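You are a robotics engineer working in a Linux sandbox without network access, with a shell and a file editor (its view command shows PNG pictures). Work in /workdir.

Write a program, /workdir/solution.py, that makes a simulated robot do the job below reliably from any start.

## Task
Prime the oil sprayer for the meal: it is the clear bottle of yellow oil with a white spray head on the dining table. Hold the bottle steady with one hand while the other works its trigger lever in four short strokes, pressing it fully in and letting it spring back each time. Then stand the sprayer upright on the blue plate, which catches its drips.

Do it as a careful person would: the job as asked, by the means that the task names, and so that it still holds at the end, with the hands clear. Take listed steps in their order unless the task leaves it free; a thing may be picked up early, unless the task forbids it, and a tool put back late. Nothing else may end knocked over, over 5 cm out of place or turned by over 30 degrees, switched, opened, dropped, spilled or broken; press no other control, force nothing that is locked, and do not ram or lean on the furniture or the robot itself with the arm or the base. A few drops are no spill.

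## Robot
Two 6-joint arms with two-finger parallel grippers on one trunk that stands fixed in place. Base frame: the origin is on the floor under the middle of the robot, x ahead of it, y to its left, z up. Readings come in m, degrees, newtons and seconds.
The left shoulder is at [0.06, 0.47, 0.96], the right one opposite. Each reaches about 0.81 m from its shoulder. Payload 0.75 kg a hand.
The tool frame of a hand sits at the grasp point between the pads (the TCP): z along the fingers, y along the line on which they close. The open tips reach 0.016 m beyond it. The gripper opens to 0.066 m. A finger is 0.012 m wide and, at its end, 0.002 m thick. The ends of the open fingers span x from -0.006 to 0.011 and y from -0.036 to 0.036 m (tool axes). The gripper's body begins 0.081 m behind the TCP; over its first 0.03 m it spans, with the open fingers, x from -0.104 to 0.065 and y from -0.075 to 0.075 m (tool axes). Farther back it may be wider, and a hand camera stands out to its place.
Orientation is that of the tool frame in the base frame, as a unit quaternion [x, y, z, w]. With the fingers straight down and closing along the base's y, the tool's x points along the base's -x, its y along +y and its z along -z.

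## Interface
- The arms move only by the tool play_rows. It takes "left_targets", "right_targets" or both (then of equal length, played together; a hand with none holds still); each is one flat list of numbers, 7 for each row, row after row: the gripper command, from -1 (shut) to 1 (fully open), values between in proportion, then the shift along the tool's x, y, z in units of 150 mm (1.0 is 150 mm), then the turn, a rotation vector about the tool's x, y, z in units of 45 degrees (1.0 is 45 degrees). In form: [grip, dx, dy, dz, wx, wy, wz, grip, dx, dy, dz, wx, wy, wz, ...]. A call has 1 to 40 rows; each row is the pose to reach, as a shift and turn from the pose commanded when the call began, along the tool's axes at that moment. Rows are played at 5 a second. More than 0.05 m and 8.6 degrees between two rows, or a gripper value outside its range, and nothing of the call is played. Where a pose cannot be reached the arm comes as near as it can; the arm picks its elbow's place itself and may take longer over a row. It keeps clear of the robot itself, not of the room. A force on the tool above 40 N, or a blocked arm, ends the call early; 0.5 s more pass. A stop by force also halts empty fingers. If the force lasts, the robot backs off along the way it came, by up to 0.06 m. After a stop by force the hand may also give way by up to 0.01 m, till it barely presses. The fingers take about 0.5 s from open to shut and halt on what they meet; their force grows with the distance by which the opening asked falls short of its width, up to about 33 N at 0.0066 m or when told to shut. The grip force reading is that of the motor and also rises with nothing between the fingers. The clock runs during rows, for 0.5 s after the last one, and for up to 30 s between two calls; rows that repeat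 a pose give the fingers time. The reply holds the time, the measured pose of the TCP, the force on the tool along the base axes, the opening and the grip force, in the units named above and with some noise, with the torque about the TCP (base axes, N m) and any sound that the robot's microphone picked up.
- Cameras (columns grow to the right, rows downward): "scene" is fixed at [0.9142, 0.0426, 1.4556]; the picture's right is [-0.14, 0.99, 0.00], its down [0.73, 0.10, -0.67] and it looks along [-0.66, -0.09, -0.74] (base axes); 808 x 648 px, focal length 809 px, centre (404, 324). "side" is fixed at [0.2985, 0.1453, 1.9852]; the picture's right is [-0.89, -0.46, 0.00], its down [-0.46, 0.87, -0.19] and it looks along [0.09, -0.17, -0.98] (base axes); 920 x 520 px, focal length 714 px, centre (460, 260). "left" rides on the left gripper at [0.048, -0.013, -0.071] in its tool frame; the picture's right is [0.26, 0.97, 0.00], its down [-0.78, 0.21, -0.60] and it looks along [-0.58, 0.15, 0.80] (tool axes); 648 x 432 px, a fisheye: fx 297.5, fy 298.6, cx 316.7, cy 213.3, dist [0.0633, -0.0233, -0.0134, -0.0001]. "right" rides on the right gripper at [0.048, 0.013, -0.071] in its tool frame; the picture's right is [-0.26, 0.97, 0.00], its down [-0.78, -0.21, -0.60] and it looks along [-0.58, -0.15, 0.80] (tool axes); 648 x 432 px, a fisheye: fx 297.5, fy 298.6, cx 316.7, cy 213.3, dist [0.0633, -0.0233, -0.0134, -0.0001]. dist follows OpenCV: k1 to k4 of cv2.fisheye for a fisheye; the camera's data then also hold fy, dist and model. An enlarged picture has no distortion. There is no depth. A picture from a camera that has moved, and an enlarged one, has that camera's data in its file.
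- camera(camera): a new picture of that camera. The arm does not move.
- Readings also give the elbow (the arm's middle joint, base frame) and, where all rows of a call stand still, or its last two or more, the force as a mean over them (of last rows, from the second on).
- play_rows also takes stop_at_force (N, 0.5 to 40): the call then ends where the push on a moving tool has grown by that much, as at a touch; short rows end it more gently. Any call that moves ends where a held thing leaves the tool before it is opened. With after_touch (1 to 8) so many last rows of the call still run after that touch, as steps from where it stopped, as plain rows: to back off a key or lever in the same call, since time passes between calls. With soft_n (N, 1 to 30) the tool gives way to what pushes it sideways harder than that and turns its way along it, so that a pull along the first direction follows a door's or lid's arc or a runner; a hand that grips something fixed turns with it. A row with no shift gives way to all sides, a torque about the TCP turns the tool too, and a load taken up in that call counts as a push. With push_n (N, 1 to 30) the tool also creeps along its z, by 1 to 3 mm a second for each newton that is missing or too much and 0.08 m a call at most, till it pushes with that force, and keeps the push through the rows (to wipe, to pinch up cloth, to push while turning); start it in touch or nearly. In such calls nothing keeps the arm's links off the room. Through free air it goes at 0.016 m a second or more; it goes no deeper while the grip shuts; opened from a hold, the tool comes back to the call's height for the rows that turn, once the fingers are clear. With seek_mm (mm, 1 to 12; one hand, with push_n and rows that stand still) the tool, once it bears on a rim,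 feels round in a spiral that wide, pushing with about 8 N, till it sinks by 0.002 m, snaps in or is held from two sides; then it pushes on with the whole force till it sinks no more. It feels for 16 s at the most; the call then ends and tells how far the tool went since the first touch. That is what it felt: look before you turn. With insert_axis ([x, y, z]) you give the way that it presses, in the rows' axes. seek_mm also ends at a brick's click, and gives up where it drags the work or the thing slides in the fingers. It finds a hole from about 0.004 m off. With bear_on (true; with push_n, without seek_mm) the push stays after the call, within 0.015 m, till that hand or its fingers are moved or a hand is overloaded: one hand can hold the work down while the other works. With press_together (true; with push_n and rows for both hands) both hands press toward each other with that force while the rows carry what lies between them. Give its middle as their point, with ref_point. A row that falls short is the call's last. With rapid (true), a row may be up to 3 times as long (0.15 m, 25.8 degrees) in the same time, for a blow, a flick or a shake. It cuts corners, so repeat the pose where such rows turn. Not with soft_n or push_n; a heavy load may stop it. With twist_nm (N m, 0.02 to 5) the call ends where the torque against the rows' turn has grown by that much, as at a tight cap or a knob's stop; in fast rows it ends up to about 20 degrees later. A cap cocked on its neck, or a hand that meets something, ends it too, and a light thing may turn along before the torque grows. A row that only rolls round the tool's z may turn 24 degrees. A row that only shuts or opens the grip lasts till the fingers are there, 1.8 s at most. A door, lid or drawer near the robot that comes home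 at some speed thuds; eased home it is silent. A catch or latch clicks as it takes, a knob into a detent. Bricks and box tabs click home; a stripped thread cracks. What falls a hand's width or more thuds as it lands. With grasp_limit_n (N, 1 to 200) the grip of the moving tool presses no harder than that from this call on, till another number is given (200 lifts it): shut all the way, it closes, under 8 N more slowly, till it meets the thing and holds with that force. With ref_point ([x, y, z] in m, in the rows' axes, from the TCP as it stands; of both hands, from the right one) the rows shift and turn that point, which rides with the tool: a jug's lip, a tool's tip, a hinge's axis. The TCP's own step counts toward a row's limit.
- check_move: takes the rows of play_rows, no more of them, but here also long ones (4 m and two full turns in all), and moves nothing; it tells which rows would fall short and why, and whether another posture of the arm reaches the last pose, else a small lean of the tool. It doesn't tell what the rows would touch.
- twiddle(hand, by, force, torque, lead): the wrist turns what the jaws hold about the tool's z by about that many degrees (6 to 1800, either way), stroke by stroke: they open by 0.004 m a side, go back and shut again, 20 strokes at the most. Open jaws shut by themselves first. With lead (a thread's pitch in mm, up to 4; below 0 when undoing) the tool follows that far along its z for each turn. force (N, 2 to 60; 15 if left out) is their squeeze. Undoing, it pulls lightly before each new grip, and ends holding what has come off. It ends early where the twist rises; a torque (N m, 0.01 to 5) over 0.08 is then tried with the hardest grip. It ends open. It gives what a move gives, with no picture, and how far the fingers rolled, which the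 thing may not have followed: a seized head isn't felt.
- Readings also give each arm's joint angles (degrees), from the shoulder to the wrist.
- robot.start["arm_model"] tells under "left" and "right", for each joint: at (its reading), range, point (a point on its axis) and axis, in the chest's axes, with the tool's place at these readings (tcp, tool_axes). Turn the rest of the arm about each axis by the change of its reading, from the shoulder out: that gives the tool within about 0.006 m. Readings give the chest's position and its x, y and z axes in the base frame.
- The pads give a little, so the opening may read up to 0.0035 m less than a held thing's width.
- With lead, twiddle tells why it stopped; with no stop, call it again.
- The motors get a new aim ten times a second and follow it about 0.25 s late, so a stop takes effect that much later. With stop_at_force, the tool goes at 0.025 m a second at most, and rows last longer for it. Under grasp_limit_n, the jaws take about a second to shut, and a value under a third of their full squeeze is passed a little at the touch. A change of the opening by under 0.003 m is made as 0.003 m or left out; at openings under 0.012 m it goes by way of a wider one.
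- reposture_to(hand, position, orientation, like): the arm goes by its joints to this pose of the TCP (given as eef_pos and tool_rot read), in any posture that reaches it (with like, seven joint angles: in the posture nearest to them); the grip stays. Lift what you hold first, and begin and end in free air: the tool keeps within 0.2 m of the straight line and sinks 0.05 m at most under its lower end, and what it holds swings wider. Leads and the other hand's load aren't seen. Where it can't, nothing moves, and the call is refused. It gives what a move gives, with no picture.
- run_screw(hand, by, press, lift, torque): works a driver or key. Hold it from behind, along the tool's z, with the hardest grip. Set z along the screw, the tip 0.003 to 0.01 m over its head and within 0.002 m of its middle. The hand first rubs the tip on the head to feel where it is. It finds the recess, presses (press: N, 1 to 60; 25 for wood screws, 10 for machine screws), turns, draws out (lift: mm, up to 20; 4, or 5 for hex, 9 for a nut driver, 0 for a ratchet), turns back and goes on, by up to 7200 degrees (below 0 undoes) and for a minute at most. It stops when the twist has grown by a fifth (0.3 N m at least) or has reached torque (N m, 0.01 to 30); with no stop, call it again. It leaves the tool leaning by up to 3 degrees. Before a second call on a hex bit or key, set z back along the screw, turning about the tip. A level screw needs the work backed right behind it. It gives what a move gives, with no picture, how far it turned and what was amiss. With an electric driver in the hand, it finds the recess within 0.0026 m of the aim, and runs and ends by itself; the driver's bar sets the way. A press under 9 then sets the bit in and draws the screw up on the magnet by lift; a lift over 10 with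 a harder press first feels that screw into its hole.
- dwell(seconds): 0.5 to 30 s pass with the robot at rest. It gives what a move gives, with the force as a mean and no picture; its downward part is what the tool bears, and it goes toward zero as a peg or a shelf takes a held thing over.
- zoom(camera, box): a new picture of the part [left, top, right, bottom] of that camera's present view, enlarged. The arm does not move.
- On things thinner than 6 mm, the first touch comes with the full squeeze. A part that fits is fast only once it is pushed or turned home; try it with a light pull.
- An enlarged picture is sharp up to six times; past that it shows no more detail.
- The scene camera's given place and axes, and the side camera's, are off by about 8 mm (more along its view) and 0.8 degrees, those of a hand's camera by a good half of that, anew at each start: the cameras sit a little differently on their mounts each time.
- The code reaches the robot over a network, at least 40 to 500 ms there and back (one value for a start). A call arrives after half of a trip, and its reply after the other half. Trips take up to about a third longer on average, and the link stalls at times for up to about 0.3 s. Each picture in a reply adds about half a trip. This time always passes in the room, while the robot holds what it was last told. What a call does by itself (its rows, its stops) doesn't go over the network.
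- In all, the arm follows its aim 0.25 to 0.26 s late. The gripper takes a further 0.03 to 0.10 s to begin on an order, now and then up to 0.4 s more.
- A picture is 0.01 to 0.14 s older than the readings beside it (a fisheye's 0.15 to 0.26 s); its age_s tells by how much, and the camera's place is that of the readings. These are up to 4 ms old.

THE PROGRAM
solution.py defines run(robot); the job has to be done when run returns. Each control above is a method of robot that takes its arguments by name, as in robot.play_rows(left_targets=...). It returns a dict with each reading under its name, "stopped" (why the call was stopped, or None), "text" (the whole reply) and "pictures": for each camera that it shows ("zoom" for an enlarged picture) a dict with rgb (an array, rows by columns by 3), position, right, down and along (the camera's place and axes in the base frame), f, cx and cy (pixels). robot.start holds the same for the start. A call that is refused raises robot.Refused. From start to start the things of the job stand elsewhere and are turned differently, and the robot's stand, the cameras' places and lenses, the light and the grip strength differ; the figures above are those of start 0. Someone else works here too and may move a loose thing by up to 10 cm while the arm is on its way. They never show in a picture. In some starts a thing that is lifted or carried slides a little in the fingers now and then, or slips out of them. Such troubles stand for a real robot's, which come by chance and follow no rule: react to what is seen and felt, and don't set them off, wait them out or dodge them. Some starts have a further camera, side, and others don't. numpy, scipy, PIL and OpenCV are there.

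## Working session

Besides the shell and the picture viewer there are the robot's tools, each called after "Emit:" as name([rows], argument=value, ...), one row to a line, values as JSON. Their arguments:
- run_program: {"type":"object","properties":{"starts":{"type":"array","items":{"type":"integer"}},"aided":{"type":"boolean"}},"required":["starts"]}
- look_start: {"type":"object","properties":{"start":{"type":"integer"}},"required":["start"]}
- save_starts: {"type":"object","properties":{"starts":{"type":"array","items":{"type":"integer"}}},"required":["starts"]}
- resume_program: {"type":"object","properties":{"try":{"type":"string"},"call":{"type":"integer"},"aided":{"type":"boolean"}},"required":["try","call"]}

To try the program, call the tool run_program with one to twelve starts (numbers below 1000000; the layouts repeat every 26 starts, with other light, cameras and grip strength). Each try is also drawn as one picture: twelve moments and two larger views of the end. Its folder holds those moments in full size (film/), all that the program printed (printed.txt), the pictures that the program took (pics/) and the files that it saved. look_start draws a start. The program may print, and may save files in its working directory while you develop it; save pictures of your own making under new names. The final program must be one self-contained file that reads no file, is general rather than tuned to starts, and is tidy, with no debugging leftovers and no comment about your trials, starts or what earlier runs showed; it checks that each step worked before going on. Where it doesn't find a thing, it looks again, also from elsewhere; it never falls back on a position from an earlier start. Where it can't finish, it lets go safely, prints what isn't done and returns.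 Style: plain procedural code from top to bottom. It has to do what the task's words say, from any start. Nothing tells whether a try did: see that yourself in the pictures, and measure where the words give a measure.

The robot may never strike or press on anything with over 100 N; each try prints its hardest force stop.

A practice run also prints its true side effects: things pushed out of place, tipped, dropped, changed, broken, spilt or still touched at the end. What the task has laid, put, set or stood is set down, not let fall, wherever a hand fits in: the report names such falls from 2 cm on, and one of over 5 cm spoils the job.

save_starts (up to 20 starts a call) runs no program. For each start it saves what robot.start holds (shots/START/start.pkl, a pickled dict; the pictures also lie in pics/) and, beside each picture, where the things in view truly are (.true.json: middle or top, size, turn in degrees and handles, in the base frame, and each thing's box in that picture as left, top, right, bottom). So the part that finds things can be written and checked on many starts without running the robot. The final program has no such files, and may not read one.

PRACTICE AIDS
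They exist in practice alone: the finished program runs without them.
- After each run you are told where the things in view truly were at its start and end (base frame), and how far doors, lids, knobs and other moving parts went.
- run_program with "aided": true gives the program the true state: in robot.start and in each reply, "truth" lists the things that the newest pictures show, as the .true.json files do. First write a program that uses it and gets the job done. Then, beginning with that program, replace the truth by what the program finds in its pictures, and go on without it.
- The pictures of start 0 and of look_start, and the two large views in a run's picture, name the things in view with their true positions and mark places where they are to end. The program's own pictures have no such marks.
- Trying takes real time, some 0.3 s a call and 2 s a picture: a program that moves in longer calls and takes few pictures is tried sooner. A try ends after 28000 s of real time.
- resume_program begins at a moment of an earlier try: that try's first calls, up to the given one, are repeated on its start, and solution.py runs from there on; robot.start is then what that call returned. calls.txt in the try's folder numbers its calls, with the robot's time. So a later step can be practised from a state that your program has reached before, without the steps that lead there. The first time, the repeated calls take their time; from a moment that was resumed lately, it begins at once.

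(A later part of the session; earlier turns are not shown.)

```bash
cd /workdir; cat src/10_vision.py
```

```text
# ---------------------------------------------------------------- geometry

def unit(v):
    return v / (np.linalg.norm(v, axis=-1, keepdims=True) + 1e-15)


def turn(axis, degrees):
    return Rotation.from_euler(axis, degrees, degrees=True).as_matrix()


def spin(vector):
    return Rotation.from_rotvec(vector).as_matrix()


def wrap(degrees):
    return (degrees + 180) % 360 - 180


def heading(degrees):
    return np.array([np.cos(np.radians(degrees)), np.sin(np.radians(degrees)), 0.0])


def azimuth(v):
    return np.degrees(np.arctan2(v[1], v[0]))


def grid(*axes):
    return np.stack(np.meshgrid(*axes, indexing="ij"), -1).reshape(-1, len(axes))


def span(half, step):
    count = round(half / step)
    return np.arange(-count, count + 1) * step


def cylinder(radius, low, high, rounding):
    """Points on an upright cylinder with rounded rims."""
    rings = []
    for a in np.radians([0, 22, 45, 68, 90]):
        r, rise = radius - rounding * (1 - np.cos(a)), rounding * (1 - np.sin(a))
        rings += [(r, low + rise), (r, high - rise)]
    return np.array([r * heading(a) + z * UP for r, z in rings for a in range(0, 360, 10)])


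def sprayer_part(name, pressed=0.0):
    """Points on a convex part, in the sprayer's frame: z up from its foot, x along the nozzle."""
    if name == "trigger":
        return PIVOT + ROD @ turn("y", pressed - TRIGGER_SLANT).T
    return PARTS[name]


PARTS = {"oil": cylinder(OIL_RADIUS, *OIL_HEIGHTS, 0.002),
         "neck": cylinder(NECK_RADIUS, *NECK_HEIGHTS, 0.0),
         "head": cylinder(HEAD_RADIUS, *HEAD_HEIGHTS, 0.005),
         "nozzle": grid([0.020, 0.0366], [-0.0105, 0.0105], [0.225, 0.239])}
CUES = {"oil": "yellow", "neck": "lab", "head": "lab", "nozzle": "lab", "trigger": "lab"}
TABLE_SPOTS = grid(np.arange(0.2, 0.9, 0.006), np.arange(-0.6, 0.55, 0.006), [TABLE])
ROD = cylinder(TRIGGER_RADIUS, -TRIGGER_LENGTH, 0.0, 0.0)[:72]


# ---------------------------------------------------------------- pictures

def colour_gains(rgb):
    """Gains that take out a camera's colour cast, judged by the greys among wood and floor."""
    pixels = rgb[::4, ::4].reshape(-1, 3).astype(float)
    pixels = pixels[(pixels.min(1) > 20) & (pixels.max(1) < 245)]
    warmth = pixels[:, 0] / pixels[:, 2]
    low, high = np.percentile(warmth, [12, 24])
    greys = pixels[(warmth >= low) & (warmth <= high)]
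    return np.clip(np.median(greys[:, 1:2] / greys, axis=0) * [0.97, 1, 1.05], 0.7, 1.4)


def make_view(picture, gains):
    """A picture's camera model together with the colour maps that the fits work on."""
    rgb = cv2.GaussianBlur((picture["rgb"] * gains / 255).astype(np.float32), (0, 0), 0.9)
    red, green, blue = cv2.split(rgb)
    yellow = (np.minimum(red, green) - blue - 0.7 * np.abs(0.9 * red - green)) / (red + 0.04)
    rgb = np.minimum(rgb, 1)
    lab = cv2.cvtColor(rgb, cv2.COLOR_RGB2Lab)
    chroma, hue = cv2.cartToPolar(*cv2.split(lab)[1:], angleInDegrees=True)
    return {"eye": np.array(picture["position"], float),
            "axes": np.array([picture["right"], picture["down"], picture["along"]], float),
            "focal": np.array([picture["f"], picture.get("fy", picture["f"])]),
            "centre": np.array([picture["cx"], picture["cy"]]),
            "dist": picture["dist"] if picture.get("model") == "fisheye" else None,
            "size": np.array(rgb.shape[1::-1]),
            "rgb": rgb,
            "lab": lab,
            "wood": 1.0 * (chroma > 10) * (hue > 40) * (hue < 74),
            "yellow": np.clip((yellow - 0.03) / 0.35, 0, 1),
            "deep yellow": np.clip((yellow - 0.28) / 0.15, 0, 1),
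            "blue": np.clip(((blue - green) / (blue + 0.04) - 0.14) / 0.1, 0, 1),
            "teal": np.clip(((green - red) / (green + 0.08) - 0.14) / 0.06, 0, 1) * (blue < 1.35 * green),
            "screens": []}


def project(view, points):
    local = (points - view["eye"]) @ view["axes"].T
    if view["dist"] is None:
        flat = local[..., :2] / np.maximum(local[..., 2:], 1e-3)
    else:
        radius = np.linalg.norm(local[..., :2], axis=-1, keepdims=True) + 1e-12
        angle = np.minimum(np.arctan2(radius, local[..., 2:]), 1.3)
        bent = angle * np.polyval([*view["dist"][::-1], 1], angle ** 2)
        flat = local[..., :2] / radius * bent
    return view["centre"] + view["focal"] * flat


def read(image, pixels):
    """Bilinear samples of an image at an array of pixels."""
    at = [pixels[..., 1], pixels[..., 0]]
    if image.ndim == 2:
        return map_coordinates(image, at, order=1, mode="nearest")
    return np.stack([read(image[..., c], pixels) for c in range(3)], -1)


def in_sight(view, points, border=3):
    """Which points lie inside the picture and not behind the hand's own fingers."""
    pixels = project(view, points)
    seen = ((pixels > border) & (pixels < view["size"] - 1 - border)).all(-1)
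    if view["dist"] is not None:
        seen &= np.linalg.norm(pixels - view["centre"], axis=-1) < 305
    rays = unit(points - view["eye"])
    for normals in view["screens"]:
        seen &= (rays @ normals.T > 0.012).any(-1)
    return seen


def edge_profiles(view, points, outward, reach, cue):
    """Edge strength (0 to 1) at each whole pixel along the outward normals of outline points."""
    pixels = project(view, points)
    normals = unit(project(view, points + 1e-4 * outward) - pixels)
    line = pixels[:, None] + np.arange(-reach - 1, reach + 2)[:, None] * normals[:, None]
    sideways = normals[:, None, ::-1] * [1.5, -1.5]
    values = sum(read(view[cue], line + k * sideways) for k in (-1, 0, 1)) / 3
    drop = values[:, :-2] - values[:, 2:]
    if cue == "yellow":
        strength = np.maximum(drop, 0) / 0.15 * np.clip(2 - 2 * values[:, 2:], 0, 1)
    else:
        strength = np.linalg.norm(drop, axis=-1) / 4.0
    return pixels, normals, strength ** 2 / (1 + strength ** 2), strength


def match_scores(view, points, outward, cue, moved, blur):
    """Summed edge strength for several displaced copies (first axis of moved) of an outline."""
    pixels = project(view, points)
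    normals = unit(project(view, points + 1e-4 * outward) - pixels)
    offsets = np.round(((project(view, moved) - pixels) * normals).sum(-1)).astype(int)
    reach = min(np.abs(offsets).max(), 200) + 3
    edges = gaussian_filter1d(edge_profiles(view, points, outward, reach, cue)[2], blur, axis=1)
    found = edges[np.arange(len(points)), np.clip(offsets + reach, 0, 2 * reach)]
    return (found * in_sight(view, moved)).sum(-1)


def snap(view, outlines, place, values, mean, spread, widths):
    """Adjust values so that the placed outlines lie on the picture's edges.

    outlines(values) lists (name, cue, points, outward) and place(name, points, values) carries
    them into the view's frame; mean and spread hold the values where the picture says little.
    """
    values, spread = np.array(values, float), np.array(spread, float)
    for width in widths:
        targets = []
        for name, cue, points, outward in outlines(values):
            here = place(name, points, values)
            reach = int(2 * width) + 2
            pixels, normals, edges, raw = edge_profiles(
                view, here, place(name, points + outward, values) - here, reach, cue)
            near = np.exp(-0.5 * (np.arange(-reach, reach + 1) / width) ** 2)
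            peaks = np.zeros_like(edges)
            peaks[:, 1:-1] = (raw[:, 1:-1] >= raw[:, 2:]) & (raw[:, 1:-1] > raw[:, :-2])
            best = np.clip((peaks * edges * near).argmax(1), 1, 2 * reach - 1)
            rows = np.arange(len(best))
            before, top, after = raw[rows, best - 1], raw[rows, best], raw[rows, best + 1]
            fine = np.clip((after - before) / np.maximum(2 * (2 * top - before - after), 1e-6), -.5, .5)
            targets.append((name, points, pixels + (best - reach + fine)[:, None] * normals, normals,
                            (peaks * edges)[rows, best] * in_sight(view, here)))
        if not targets:
            return values, {}

        def misses(v):
            return [((project(view, place(name, points, v)) - goal) * normals).sum(-1)
                    for name, points, goal, normals, _ in targets]

        strength = np.concatenate([target[4] for target in targets])
        miss = np.concatenate(misses(values))
        slope = np.stack([(np.concatenate(misses(values + 1e-3 * step)) - miss) * 1e3
                          for step in np.diag(spread)], 1)
        change = np.zeros(len(values))
        for softness in (width, width / 2, width / 3):
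            weight = strength / (1 + ((miss + slope @ change) / softness) ** 2) / 4
            change = np.linalg.solve(slope.T @ (slope * weight[:, None]) + np.eye(len(values)),
                                     (mean - values) / spread - slope.T @ (weight * miss))
        values = values + change * spread
    return values, {target[0]: float(np.mean(target[4] * (np.abs(miss) < 1.5)))
                    for target, miss in zip(targets, misses(values))}


# ---------------------------------------------------------------- the hand cameras

def finger_edges(opening, eye):
    """For each finger, the three edges that outline it to the hand camera, with outward normals."""
    fingers = []
    for side in (-1, 1):
        corners = (FINGER + [0, opening / 2, 0]) * [1, side, 1]
        edges = []
        for a, b in ((corners[0], corners[1]), (corners[1], corners[2]), (corners[3], corners[4])):
            normal = unit(np.cross(a - eye, b - eye))
            edges.append((a, b, normal * np.sign(normal @ (eye - corners.mean(0)))))
        fingers.append(edges)
    return fingers


def calibrate_mount(view, tcp, tool, opening):
    """Where a hand camera truly sits in its tool frame, from the outline of the open fingers."""
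    eye, axes = (view["eye"] - tcp) @ tool, view["axes"] @ tool
    view = dict(view, eye=eye, axes=axes)
    edges = sum(finger_edges(opening, eye), [])
    along = [np.linspace(0.1, 0.9, 4 + int(300 * np.linalg.norm(b - a))) for a, b, _ in edges]
    points = np.array([a + t * (b - a) for (a, b, _), ts in zip(edges, along) for t in ts])
    outward = np.array([normal for (_, _, normal), ts in zip(edges, along) for _ in ts])
    shifts = grid(*[span(0.012, 0.0012)] * 3)
    scores = match_scores(view, points, outward, "lab", points + shifts[:, None], 1.5)
    values, quality = snap(view, lambda v: [("fingers", "lab", points, outward)],
                           lambda _, p, v: eye + (p - eye) @ spin(v[3:]).T + v[:3],
                           [*shifts[scores.argmax()], 0, 0, 0], np.zeros(6),
                           [0.004] * 3 + [0.006] * 3, [4, 3, 2, 2])
    twist = spin(values[3:])
    return {"eye": eye - values[:3] @ twist, "axes": axes @ twist, "quality": quality["fingers"]}


def mounted(view, mount, tcp, tool, opening):
    """A hand camera's view, placed by its calibrated mount in the frame of that arm's readings."""
    screens = [np.array([tool @ normal for _, _, normal in edges])
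               for edges in finger_edges(opening, mount["eye"])]
    return dict(view, eye=tcp + tool @ mount["eye"], axes=mount["axes"] @ tool.T, screens=screens)


# ---------------------------------------------------------------- finding the sprayer

def outline(cloud, eye, count):
    """Evenly spaced points on the outline of a convex cloud seen from eye, with outward normals."""
    rays = cloud - eye
    forward = unit(rays.mean(0))
    across = np.linalg.svd(forward[None])[2][1:]
    flat = rays @ across.T / (rays @ forward)[:, None]
    hull = cv2.convexHull(flat.astype(np.float32) * 1000, returnPoints=False).ravel()
    hull = np.append(hull, hull[0])
    arc = np.append(0, np.cumsum(np.linalg.norm(np.diff(flat[hull], axis=0), axis=1)))
    at = (np.arange(count) + 0.5) / count * arc[-1]
    points = np.stack([np.interp(at, arc, cloud[hull, k]) for k in range(3)], 1)
    normals = unit(np.cross(np.diff(cloud[hull], axis=0)[np.searchsorted(arc, at) - 1], points - eye))
    return points, normals * np.sign(normals @ -forward)[:, None]


def part_outline(name, eye, pressed=0.0):
    """The outline of a part that the head leaves visible, all in the sprayer's frame."""
    count = {"oil": 90, "neck": 70, "head": 70, "nozzle": 20, "trigger": 44}[name]
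    points, outward = outline(sprayer_part(name, pressed), eye, count)
    if name in ("neck", "head"):
        return points, outward
    path = points[:, None] + unit(eye - points)[:, None] * np.arange(0, 0.2, 0.004)[:, None]
    covered = (np.hypot(path[..., 0], path[..., 1]) < HEAD_RADIUS + 0.001) \
        & (path[..., 2] > 0.135) & (path[..., 2] < 0.239)
    free = ~covered.any(1)
    return points[free], outward[free]


def placed_outline(view, pose, name):
    points, outward = part_outline(name, (view["eye"] - pose["foot"]) @ pose["axes"], pose["pressed"])
    return pose["foot"] + points @ pose["axes"].T, outward @ pose["axes"].T


def upright(foot, nozzle=0.0):
    return {"foot": np.array(foot, float), "axes": turn("z", nozzle), "pressed": 0.0}


def refine_sprayer(view, pose, names, spread, widths):
    """Snap the named parts to the picture. spread: position (m), lean, nozzle, trigger (degrees)."""
    middle = 0.09 * UP

    def posed(v):
        axes = pose["axes"] @ spin([v[3], v[4], 0]) @ turn("z", v[5])
        return dict(pose, foot=pose["foot"] + (pose["axes"] - axes) @ middle + v[:3], axes=axes,
                    pressed=pose["pressed"] + v[6])

    def outlines(v):
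        now = posed(v)
        found = []
        for name in names:
            points, outward = part_outline(name, (view["eye"] - now["foot"]) @ now["axes"], now["pressed"])
            seen = in_sight(view, now["foot"] + points @ now["axes"].T)
            points, outward = points[seen], outward[seen]
            if name == "trigger":
                back = turn("y", now["pressed"])
                points, outward = PIVOT + (points - PIVOT) @ back, outward @ back
            if len(points) > 3:
                found.append((name, CUES[name], points, outward))
        return found

    def place(name, points, v):
        now = posed(v)
        if name == "trigger":
            points = PIVOT + (points - PIVOT) @ turn("y", now["pressed"]).T
        return now["foot"] + points @ now["axes"].T

    position, lean, nozzle, trigger = spread
    values, quality = snap(view, outlines, place, np.zeros(7), np.zeros(7),
                           [position] * 3 + [np.radians(lean)] * 2 + [nozzle, trigger], widths)
    return dict(posed(values), quality=quality)


def silhouettes(view, feet, axes, radius, low, high):
    """For many poses of a cylinder at once: pixels on its outline, their outward normals and which are in sight."""
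    height = ((view["eye"] - feet) * axes).sum(1, keepdims=True)
    radial = view["eye"] - feet - height * axes
    graze = np.arccos(np.minimum(radius / np.linalg.norm(radial, axis=1, keepdims=True), 1))
    part, level = np.linspace(0, 1, 7)[:-1], np.zeros(6)
    angles = np.hstack([graze + level, graze + part * (2 * np.pi * (height > high) - 2 * graze),
                        level - graze, part * (2 * graze - 2 * np.pi * (height < low)) - graze])[..., None]
    heights = low + (high - low) * np.hstack([part, level + 1, 1 - part, level])[:, None]
    toward = unit(radial)[:, None]
    corners = feet[:, None] + heights * axes[:, None] \
        + radius * (np.cos(angles) * toward + np.sin(angles) * np.cross(axes[:, None], toward))
    pixels = project(view, corners)
    sides = np.roll(pixels, -1, 1) - pixels
    return pixels + sides / 2, unit(sides[..., ::-1] * [-1, 1]), in_sight(view, (corners + np.roll(corners, -1, 1)) / 2)


def oriented_edges(view):
    """Maps of edge strength, one for each of eight directions across the edge. Clutter scores near zero."""
    if "edges" not in view:
        dx, dy = (cv2.Sobel(view["lab"], cv2.CV_32F, *order) / 16 for order in ((1, 0), (0, 1)))
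        power = np.array([((dx * np.cos(a) + dy * np.sin(a)) ** 2).sum(-1) for a in np.arange(8) * np.pi / 8], np.float32)
        power = power / (1 + power) * (power / (power.max(0) + 1e-6)) ** 4
        view["edges"] = power - 0.7 * power.mean(0)
    return view["edges"]


def pose_scores(view, feet, axes, blur, lower):
    """How well many poses of the head and a lower part, the oil or the neck, agree with a blurred picture.

    Outlines should lie along edges, and the oil's should have yellow inside it only.
    """
    def at(pixels):
        return tuple(np.clip(np.round(pixels).astype(int), 0, view["size"] - 1).T[::-1].swapaxes(1, 2))

    def mean(values, seen):
        return (values * seen).sum(1) / (seen.sum(1) + 4)

    def edge_score(pixels, normals, seen):
        direction = np.round(np.arctan2(normals[..., 1], normals[..., 0]) * 8 / np.pi).astype(int) % 8
        return mean(edges[(direction, *at(pixels))], seen)

    edges = np.tanh(np.array([cv2.GaussianBlur(edge, (0, 0), blur) for edge in oriented_edges(view)]) * blur)
    head = edge_score(*silhouettes(view, feet, axes, HEAD_RADIUS, *HEAD_HEIGHTS))
    if lower == "neck":
        return head + edge_score(*silhouettes(view, feet, axes, NECK_RADIUS, *NECK_HEIGHTS))
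    yellow = cv2.GaussianBlur(view["yellow"], (0, 0), blur / 2)
    pixels, normals, seen = silhouettes(view, feet, axes, OIL_RADIUS, *OIL_HEIGHTS)
    inside, outside = (yellow[at(pixels + side * (1 + blur) * normals)] for side in (-1, 1))
    return head + mean(1.3 * inside - outside, seen) + 0.6 * edge_score(pixels, normals, seen)


def merit(pose):
    return sum(pose["quality"].values())


def fit_sprayer(view, pose, reach, lean, lower="oil"):
    """The bottle's axis in one picture, from a pose that may be off by reach (one for each of its axes, or for all) and lean.

    A swarm of poses is thinned out and resampled ever more finely; its best members are snapped to the edges.
    """
    random = np.random.default_rng(0)
    middle = pose["foot"] + GRASP_HEIGHT * pose["axes"][:, 2]
    ranges = np.append(np.broadcast_to(reach, 3), np.radians([lean, lean]))
    pixel = np.linalg.norm(middle - view["eye"]) / view["focal"][0]
    swarm = random.uniform(-1, 1, (5000, 5))
    for spread in (0.16, 0.11, 0.07, 0.045, 0.03, 0.02):
        leans = spin((swarm * ranges)[:, 3:] @ pose["axes"].T[:2])
        axes = leans @ pose["axes"][:, 2]
        feet = middle + (swarm * ranges)[:, :3] @ pose["axes"].T - GRASP_HEIGHT * axes
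        blur = np.clip(0.8 * spread * np.max(reach) / pixel, 1.5, 12)
        order = np.argsort(0.02 * (swarm ** 2).sum(1) - pose_scores(view, feet, axes, blur, lower))
        swarm = np.repeat(swarm[order[:120]], 12, 0) + random.normal(0, spread, (1440, 5)) * [1, 1, 1, 1.5, 1.5]
    starts = [pose] + [dict(pose, foot=feet[k], axes=leans[k] @ pose["axes"]) for k in order[[0, 15]]]
    fits = [refine_sprayer(view, start, [lower, "head"], (0.01, min(lean / 2, 4), 1, 1), [4, 3, 2, 2]) for start in starts]
    for fit in fits:
        fit["quality"]["match"] = pose_scores(view, fit["foot"][None], fit["axes"].T[2:], 2.0, lower)[0]
    return max(fits, key=lambda fit: merit(fit) + 0.1 * (fit is fits[0]))


def nozzle_scores(view, pose):
    """How well the picture supports each of NOZZLE_ANGLES as the nozzle's azimuth."""
    face = pose["foot"] + np.linspace(0.18, 0.23, 8)[:, None] * pose["axes"][:, 2]
    white = np.median(read(view["lab"], project(view, face)), axis=0)
    blur = max(1.0, 0.001 * view["focal"][0] / np.linalg.norm(face[0] - view["eye"]))
    reach = int(3 * blur)
    near = np.exp(-0.5 * (np.arange(-reach, reach + 1) / (1.5 * blur)) ** 2)
    scores = np.zeros(len(NOZZLE_ANGLES))
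    for k, angle in enumerate(NOZZLE_ANGLES):
        turned = dict(pose, axes=pose["axes"] @ turn("z", angle - azimuth(pose["axes"][:, 0])))
        for name in ("nozzle", "trigger"):
            points, outward = placed_outline(view, turned, name)
            seen = in_sight(view, points)
            points, outward = points[seen], outward[seen]
            if len(points):
                edges = (edge_profiles(view, points, outward, reach, "lab")[2] * near).max(1)
                colour = read(view["lab"], project(view, points - 0.003 * outward)) - white
                alike = np.exp(-0.5 * ((colour / [25, 8, 10]) ** 2).sum(1))
                scores[k] += (edges * alike - 0.3).sum()
    return scores


def convincing(pose):
    """Whether a fit is good enough to stand for the sprayer without any earlier sighting."""
    return merit(pose) > SURE_MERIT and pose["quality"].get("oil", 0) > 0.35


def share(view, image, spots, sideways, heights, nearer=0.0):
    """For each spot on the table, the mean of an image over a panel that stands there facing the camera."""
    across = unit(np.cross(UP, spots - view["eye"]))
    panel = grid(sideways, heights)
    points = (spots + nearer * np.cross(UP, across))[:, None] + panel[:, :1] * across[:, None] + panel[:, 1:] * UP
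    seen = in_sight(view, points)
    return (read(image, project(view, points)) * seen).sum(1) / np.maximum(seen.sum(1), len(panel) / 2)


def search_sprayer(view, level, lean):
    """The best fit among the spots on a level that look like yellow oil under a white head, or None."""
    oil, lab = view["deep yellow"], view["lab"]
    tint = np.hypot(lab[..., 1], lab[..., 2]) / (lab[..., 0] + 1)
    white = np.clip((lab[..., 0] - 35) / 25, 0, 1) * np.clip((0.42 - tint) / 0.15, 0, 1)
    spots = TABLE_SPOTS + (level - TABLE) * UP
    spots = spots[share(view, oil, spots, [0], [0.02, 0.07]) > 0.3]
    body = share(view, oil, spots, [-0.02, 0, 0.02], [0.01, 0.04, 0.07, 0.09])
    beside = share(view, oil, spots, [-0.035, 0.035], [0.02, 0.05, 0.08]) \
        + 0.5 * share(view, oil, spots, [-0.015, 0.015], [0.135, 0.15])
    head = share(view, white, spots, [-0.015, 0, 0.015], [0.18, 0.205, 0.23])
    scores = (body - 0.8 * beside) * (0.3 + 0.7 * head)
    fits = []
    while len(fits) < 4 and scores.max(initial=0) > 0.3:
        spot = spots[scores.argmax()]
        fits.append(fit_sprayer(view, upright(spot), 0.025, lean))
        scores[np.linalg.norm(spots - spot, axis=1) < 0.05] = 0
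    fits = [fit for fit in fits if convincing(fit) and abs(fit["foot"][2] - level) < 0.06]
    return max(fits, key=merit, default=None)


# ---------------------------------------------------------------- finding the plate, the obstacles and bare table

def search_plate(view):
    """The middle of the blue plate, at the table's height, or None. A hand's camera has to see more of it."""
    def ring(spots, radii):
        points = spots[:, None] + [r * heading(a) + PLATE_RIM * UP for r in radii for a in range(0, 360, 15)]
        seen = in_sight(view, points)
        return (read(view["blue"], project(view, points)) * seen).sum(1) \
            / np.maximum(seen.sum(1), 0.6 * seen.shape[1])

    spots = TABLE_SPOTS[::7]
    middle = spots[(ring(spots, [0.04, 0.08]) - ring(spots, [0.125])).argmax()]
    spots = middle + grid(span(0.036, 0.002), span(0.036, 0.002), [0])
    scores = ring(spots, PLATE_RADIUS - np.array([0.004, 0.018, 0.028])) \
        - ring(spots, PLATE_RADIUS + np.array([0.004, 0.01, 0.02]))
    return spots[scores.argmax()] if scores.max() > (0.6 if view["screens"] else 0.45) else None


def search_obstacles(view, foot, plate):
    """Spots where a mug, a jug or the like, as wide as OBSTACLE_RADIUS, seems to stand."""
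    spots = TABLE_SPOTS[(np.linalg.norm(TABLE_SPOTS - foot, axis=1) > 0.095)
                        & (np.linalg.norm(TABLE_SPOTS - plate, axis=1) > PLATE_RADIUS + 0.015)][::2]
    glaze = np.maximum(view["deep yellow"], view["teal"])
    return spots[share(view, glaze, spots, [-0.022, 0, 0.022], [0.02, 0.045, 0.07], 0.033) > 0.8]


def search_room(views, foot, plate):
    """Spots near the plate that have nothing but it, the sprayer and the table's reddish wood all round them.

    The table's legs are of that wood too, so no spot lies much nearer to the robot than those two things.
    """
    spots = plate + grid(span(0.25, 0.025), span(0.25, 0.025), [0])
    spots = spots[(np.linalg.norm(spots - plate, axis=1) < 0.26) & (spots[:, 0] > min(foot[0], plate[0]) - 0.03)]
    points = spots[:, None] + [r * heading(a) for r in (0.04, 0.08) for a in range(0, 360, 15)]
    bare = np.any([(read(view["wood"], project(view, points)) > 0.5) & in_sight(view, points) for view in views], axis=0)
    bare |= (np.linalg.norm(points - foot, axis=2) < 0.05) | (np.linalg.norm(points - plate, axis=2) < PLATE_RADIUS + 0.02)
    return spots[bare.mean(1) > 0.96]
```

```bash
cd /workdir; cat src/20_motion.py src/30_plan.py
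```

```text
# ---------------------------------------------------------------- the arms

def aim(direction, pitch):
    """Tool axes for fingers that point along an azimuth, pitch degrees below level, camera underneath."""
    return turn("z", direction) @ turn("y", 90 + pitch)


def forward(hand, joints):
    """Tool pose for the angles of base, shoulder, elbow and the three wrist joints."""
    base, shoulder, elbow, twist, bend, roll = joints
    upper = turn("z", base) @ turn("y", shoulder)
    fore = upper @ turn("y", elbow)
    tool = fore @ turn("ZYZ", [twist, bend, roll])
    return SHOULDER[hand] + upper @ UPPER_ARM + FOREARM * fore[:, 2] + HAND * tool[:, 2], tool


def inverse(hand, tcp, tool):
    """Joint angles for a tool pose, with the elbow up and the wrist bent upward, as work at the table needs."""
    wrist = tcp - HAND * tool[:, 2] - SHOULDER[hand]
    stretch, upper = np.linalg.norm(wrist), np.linalg.norm(UPPER_ARM)
    slope = np.degrees(np.arccos(wrist[2] / stretch))

    def corner(near, far):
        return np.degrees(np.arccos(np.clip((near ** 2 + stretch ** 2 - far ** 2) / (2 * near * stretch), -1, 1)))

    shoulder = slope - corner(upper, FOREARM) - np.degrees(np.arcsin(UPPER_ARM[0] / upper))
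    fore = slope + corner(FOREARM, upper)
    rest = (turn("z", azimuth(wrist)) @ turn("y", fore)).T @ tool
    return np.array([azimuth(wrist), shoulder, fore - shoulder, azimuth(-rest[:, 2]),
                     -np.degrees(np.arccos(np.clip(rest[2, 2], -1, 1))), azimuth(rest[2] * [1, -1, 0])])


def stretch_of(hand, pose):
    return np.linalg.norm(pose[0] - HAND * pose[1][:, 2] - SHOULDER[hand])


def raised(hand, pose):
    """Joint angles that have the wrist as at a pose, but high above everything on the table, with the elbow bent."""
    joints, place = inverse(hand, *pose), pose[0] + CLEARANCE * UP
    place -= max(stretch_of(hand, (place, pose[1])) - EASY_STRETCH, 0) * heading(joints[0])
    return np.append(inverse(hand, place, pose[1])[:3], joints[3:])


def burden(hand, pose):
    """A measure of the weight on the shoulder. Not far above HARDEST_LIFT, it can hold the bottle but not raise it."""
    tcp, wrist = (np.linalg.norm((pose[0] - back * pose[1][:, 2] - SHOULDER[hand])[:2]) for back in (0, HAND))
    return (turn("y", inverse(hand, *pose)[1]) @ UPPER_ARM)[0] + wrist + 2 * tcp


def call(job, name, **arguments):
    reply = getattr(job.robot, name)(**arguments)
    if "left_eef_pos" in reply:
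        job.readings = reply
    return reply


def pose_of(job, hand):
    return (np.array(job.readings[hand + "_eef_pos"]),
            Rotation.from_quat(job.readings[hand + "_tool_rot"]).as_matrix())


def joints_of(job, hand):
    return inverse(hand, *pose_of(job, hand))


def rotation_vector(matrix):
    return Rotation.from_matrix(matrix).as_rotvec()


def pose_error(job, hand, goal):
    """The shift and the turn (rotation vector) that would take a hand to a goal pose."""
    tcp, tool = pose_of(job, hand)
    return np.array([goal[0] - tcp, rotation_vector(goal[1] @ tool.T)])


def push_lead(hand, joints, force, offset=(0, 0, 0)):
    """How far each joint must be led, in degrees, for the tool to exert a force at an offset along its axes."""
    places = [tcp + tool @ offset for tcp, tool in
              (forward(hand, joints + np.degrees(step)) for step in 1e-4 * np.eye(7, 6))]
    return GIVE * ((places[:6] - places[6]) @ force) / 1e-4


def sag(job, hand, joints):
    """The lead with which an arm stays at these joint angles under its own weight and its load."""
    return SAG + job.trim[hand] + push_lead(hand, joints, WEIGHT * UP * (hand == job.holder))


def travel(job, hand, joints, halvings=2):
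    """Swing an arm through free air to the given joint angles, in shorter legs if one is refused."""
    lead = SAG + np.clip(SLACK_GAIN * (joints - joints_of(job, hand)), -SLACK, SLACK)
    tcp, tool = forward(hand, joints + lead)
    try:
        reply = call(job, "reposture_to", hand=hand, position=tcp.tolist(),
                     orientation=Rotation.from_matrix(tool).as_quat().tolist(),
                     like=np.insert(joints * MIRROR[hand], 2, 0).tolist())
    except job.robot.Refused as refusal:
        if not halvings:
            raise Trouble(f"the {hand} arm finds no way: {refusal}") from refusal
        halfway = (np.delete(job.readings[hand + "_joint angles"], 2) * MIRROR[hand] + joints) / 2
        for leg in (halfway, joints):
            travel(job, hand, leg, halvings - 1)
        return
    job.lead[hand], job.trim[hand] = lead, np.zeros(6)
    if reply["stopped"]:
        raise Trouble(f"the {hand} arm was stopped on its way: {reply['stopped']}")


def descend(job, hand, pose):
    """Take a hand from up high to a pose near the table, coming down from straight above."""
    travel(job, hand, raised(hand, pose))
    job.low[hand] = True
    travel(job, hand, inverse(hand, *pose))


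def play(job, aims, **options):
    """Take arms through lists of joint aims, the first of which is the one that they have now."""
    targets = {}
    for hand, (start, *rest) in aims.items():
        origin, axes = forward(hand, start)
        poses = (forward(hand, joints) for joints in rest)
        steps = [np.append((tcp - origin) @ axes, rotation_vector(axes.T @ tool)) for tcp, tool in poses]
        targets[hand + "_targets"] = np.insert(steps / ROW_UNITS, 0, job.grip[hand], 1).ravel().tolist()
    stopped = call(job, "play_rows", **targets, **options)["stopped"]
    for hand in aims:
        joints = joints_of(job, hand)
        balance = sag(job, hand, joints)
        job.lead[hand] = balance + np.clip(aims[hand][-1] - joints - balance, -SLACK, SLACK) * (not stopped)
    return stopped


def drive(job, hand, goal, speed, **options):
    """Play one straight move and return why it was stopped, if it was.

    Friction leaves every joint some slack: each is led by that much the way it has to go, and let go at the end.
    """
    (tcp, tool), (shift, twist) = pose_of(job, hand), pose_error(job, hand, goal)
    rows = int(np.clip(np.ceil(5 * (np.linalg.norm(shift) + 0.3 * np.linalg.norm(twist)) / speed), 2, 36))
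    joints = joints_of(job, hand)
    aims = [joints + job.lead[hand]]
    slack = job.lead[hand] - sag(job, hand, joints)
    for phase in np.linspace(0, 1, rows + 1)[1:]:
        part = phase - 0.1 * np.sin(2 * np.pi * phase)
        before, joints = joints, inverse(hand, tcp + part * shift, spin(part * twist) @ tool)
        slack = np.clip(slack + SLACK_GAIN * (joints - before), -SLACK, SLACK)
        aims.append(joints + sag(job, hand, joints) + slack)
    return play(job, {hand: aims + [aims[-1]] * 3 + [aims[-1] - slack]}, **options)


def overburdened(job, hand):
    return hand == job.holder and burden(hand, pose_of(job, hand)) > HARDEST_LIFT


def spare_shoulder(job, hand, goal):
    """The goal, put a little farther out if that saves an overburdened shoulder from having to rise."""
    base, shoulder = joints_of(job, hand)[:2]
    for farther in np.arange(0, 0.021, 0.002) * overburdened(job, hand):
        eased = goal[0] + farther * heading(base), goal[1]
        if inverse(hand, *eased)[1] > shoulder:
            return eased
    return goal


def move(job, hand, goal, speed, tolerance):
    """Move in a straight line and correct until the readings show the hand at its goal, or its load slipping.

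    What shoulder and elbow fall short by is put down to gravity and kept as a trim for the moves that follow.
    """
    opening = job.readings[hand + "_opening"]
    for _ in range(5):
        goal = spare_shoulder(job, hand, goal)
        if np.linalg.norm(pose_error(job, hand, goal) * [[1], [0.1]], axis=1).max() < tolerance:
            return
        stopped = drive(job, hand, goal, speed)
        if stopped:
            raise Trouble(f"a move of the {hand} hand was stopped: {stopped}")
        if hand == job.holder and abs(job.readings[hand + "_opening"] - opening) > 0.004:
            return
        shortfall = (inverse(hand, *goal) - joints_of(job, hand)) * (SAG != 0)
        job.trim[hand] = np.clip(job.trim[hand] + 0.6 * shortfall, -1.5, 1.5)
    if np.linalg.norm(pose_error(job, hand, goal)[0]) > tolerance + 0.006:
        raise Trouble(f"the {hand} hand does not get to its goal")


def set_grip(job, hand, grip):
    job.grip[hand] = grip
    call(job, "play_rows", **{hand + "_targets": [grip, 0, 0, 0, 0, 0, 0] * 4})


# ---------------------------------------------------------------- planning

def hold_pose(foot, direction, standoff=0.0):
    """The tool pose for a grasp round the glass from the side, or for a place short of it."""
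    return foot + GRASP_HEIGHT * UP - standoff * heading(direction), aim(direction, GRASP_PITCH)


def backed_off(pose, rise):
    """The pose from which a hand takes its first look, before it goes in to a working pose."""
    direction = azimuth(pose[1][:, 2])
    return pose[0] + rise * UP - LOOK_DISTANCE * heading(direction), aim(direction, LOOK_PITCH)


def trigger_tip(sprayer):
    return sprayer["foot"] + sprayer["axes"] @ PRESS_POINT


def press_pose(sprayer, skew, standoff=0.0):
    """The tool pose that has the side of the fingers ready before the trigger, or a place short of it.

    skew is the angle from the holding hand's direction to the nozzle. Whatever it is, the two hands face
    each other, so that the push goes straight onto a holding finger and does not tip the bottle between the pads.
    """
    side = np.sign(skew)
    axes = sprayer["axes"] @ turn("z", 90 * side - skew)
    return (trigger_tip(sprayer) + axes @ [READY_GAP, side * (PRESS_OVERLAP - standoff), 0],
            axes @ turn("y", PRESS_ROLL) @ aim(side * (90 + FINGER_WEDGE), PRESS_PITCH))


def viewing_pose(hand, sprayer, skew, standoff=0.115):
    """The press pose, moved back and aside so that the hand's camera has the sprayer between the open fingers."""
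    place, attitude = press_pose(sprayer, skew, standoff)
    aside = 0.08 * np.sign(skew) - 0.016 * SIDE[hand]
    return place + aside * attitude[:, 1] - 0.02 * UP, attitude


def strain(hand, pose):
    """A cost that grows as an arm nears its limits and is infinite beyond them."""
    stretch = stretch_of(hand, pose)
    _, shoulder, _, twist, bend, _ = inverse(hand, *pose)
    excess = np.array([1 - (LONGEST_STRETCH - stretch) / 0.07, (0.3 - stretch) / 0.1, (shoulder - 50) / 13,
                       (abs(twist) - 115) / 35, (-bend - 70) / 30])
    return np.inf if excess.max() > 1 else (np.maximum(excess, 0) ** 2).sum()


def hold_cost(scene, hand, foot, direction, standoff=0.0, easy=EASY_LIFT):
    """The cost of holding the bottle at a spot, with room for the hand to come and go by standoff."""
    trail = foot - np.arange(0.04, 0.13 + standoff, 0.02)[:, None] * heading(direction)
    room = np.linalg.norm((scene.obstacles[:, None] - trail)[..., :2], axis=2).min(initial=1) - OBSTACLE_RADIUS
    if room < 0.03 or trail[-1, 0] < PLATFORM_FRONT + 0.02:
        return np.inf
    pose = hold_pose(foot, direction)
    return max(strain(hand, pose), strain(hand, backed_off(pose, 0.02)) if standoff else 0) \
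        + 2 * (max(0.08 - room, 0) / 0.04) ** 2 + (max(burden(hand, pose) - easy, 0) / 0.05) ** 2


def grasp_costs(scene, hand, foot, easy=EASY_LIFT):
    return np.array([hold_cost(scene, hand, foot, direction, 0.1, easy) for direction in DIRECTIONS])


def way_clear(scene, hand, start, end):
    """Whether the held bottle can go straight from one (foot, direction) to another."""
    return all(np.isfinite(hold_cost(scene, hand, start[0] + part * (end[0] - start[0]),
                                     start[1] + part * (end[1] - start[1])))
               for part in np.linspace(0.15, 0.85, 6))


def leverage(foot, direction):
    """The longer of the lever arms that a push in a direction has about the arms' base joints."""
    return max(abs(np.cross(foot - shoulder, heading(direction))[2]) for shoulder in SHOULDER.values())


def spare_spots(scene):
    """Where the bottle can stand beside the plate: on bare table, or on the way to where it was found."""
    way = (scene.home - scene.plate) * [1, 1, 0]
    spots = [*scene.room, *(scene.plate + away * unit(way) for away in np.arange(0.015, np.linalg.norm(way) + 0.02, 0.03))]
    return [spot for spot in spots if np.linalg.norm(spot - scene.plate) > PLATE_RADIUS + 0.055]


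def choose_station(scene, hand, skew):
    """The cheapest (cost, foot, direction) at which one hand holds the bottle for the other to press.

    skew is the angle from the holding hand's direction to the nozzle.
    """
    stations = []
    for foot in (scene.plate, scene.plate + 0.02 * heading(azimuth(SHOULDER[hand] - scene.plate)), *spare_spots(scene)):
        for direction in -SIDE[hand] * np.arange(50, 131, 2.5):
            sprayer = upright(foot + HOVER * UP, direction + skew)
            poses = press_pose(sprayer, skew), backed_off(viewing_pose(OTHER[hand], sprayer, skew, 0), -0.01)
            cost = hold_cost(scene, hand, foot, direction, easy=HARDEST_LIFT) + 5 * np.linalg.norm(foot - scene.plate) \
                + (max(leverage(foot, direction + 90) - 0.44, 0) / 0.04) ** 2 \
                + max(strain(OTHER[hand], pose) for pose in poses)
            stations.append((cost, foot, direction))
    return min(stations, key=lambda station: station[0])


def choose_placing(scene, hand, direction):
    """The cheapest (cost, foot, direction) with which a hand that points in a direction stands the bottle on the plate."""
    costs = grasp_costs(scene, hand, scene.plate, EASY_LOWERING) + np.abs(DIRECTIONS - direction) / 100
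    return costs.min(), scene.plate, DIRECTIONS[costs.argmin()]


def plan_grasp(scene, primed, tried):
    """The next grasp: the one that finishes the job or, failing that, one that stands the bottle handier.

    To be primed, the bottle has to be held with its trigger to one side of the hand.
    What remains to be done is costed for each spot (first axis) and each way the nozzle may point (second axis).
    A grasp costs more each time that it has been tried at this spot.
    """
    nozzles, nozzle = np.arange(0, 360, 5), round(scene.nozzle / 5) % 72
    skews = (nozzles[:, None] - DIRECTIONS) // 5 % 72
    spots = [scene.foot, *spare_spots(scene)]
    costs = {hand: np.array([grasp_costs(scene, hand, spot) for spot in spots]) for hand in SIDE}
    for hand, direction, foot in tried:
        costs[hand][0] += 0.7 * (np.abs(DIRECTIONS - direction) < 12) * (np.linalg.norm(foot - scene.foot) < 0.04)
    remaining = np.full((len(spots), len(nozzles)), np.inf)
    options = []
    for hand in SIDE:
        placing = choose_placing(scene, hand, -90 * SIDE[hand])
        for skew in (90, -90):
            cost, foot, direction = (0, *placing[1:]) if primed else choose_station(scene, hand, skew)
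            askew = wrap(nozzles[skews] - skew) * (not primed)
            total = cost + placing[0] + costs[hand][:, None] + np.where(np.abs(askew) > 7, np.inf, (askew / 8) ** 2)
            remaining = np.minimum(remaining, total.min(2))
            options += [(value, hand, grasp, foot, direction, True) for grasp, value in zip(DIRECTIONS, total[0, nozzle])]
    for _ in range(3):
        onward = REGRASP_COST + maximum_filter1d(remaining, 3, mode="wrap")
        leaving = {hand: costs[hand][:, None] + onward[:, (nozzles[:, None] + DIRECTIONS) // 5 % 72] for hand in SIDE}
        for hand in SIDE:
            remaining = np.minimum(remaining, (costs[hand][:, None] + leaving[hand].min((0, 2))[skews]).min(2))
    for hand in SIDE:
        for spot, ending in zip(spots, leaving[hand]):
            total = costs[hand][0][:, None] + ending[skews[nozzle]] + np.abs(DIRECTIONS - DIRECTIONS[:, None]) / 200 \
                + np.linalg.norm(spot - scene.foot)
            options += [(total[i, k], hand, DIRECTIONS[i], spot, DIRECTIONS[k], False) for i, k in np.argwhere(total < np.inf)]
    for cost, hand, grasp, foot, direction, final in sorted(options, key=lambda option: option[0]):
        if cost < np.inf and way_clear(scene, hand, (scene.foot, grasp), (foot, direction)):
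            return SimpleNamespace(hand=hand, grasp=grasp, foot=foot, direction=direction, final=final, cost=cost)
    raise Trouble("no hand can take the sprayer where it stands")
```

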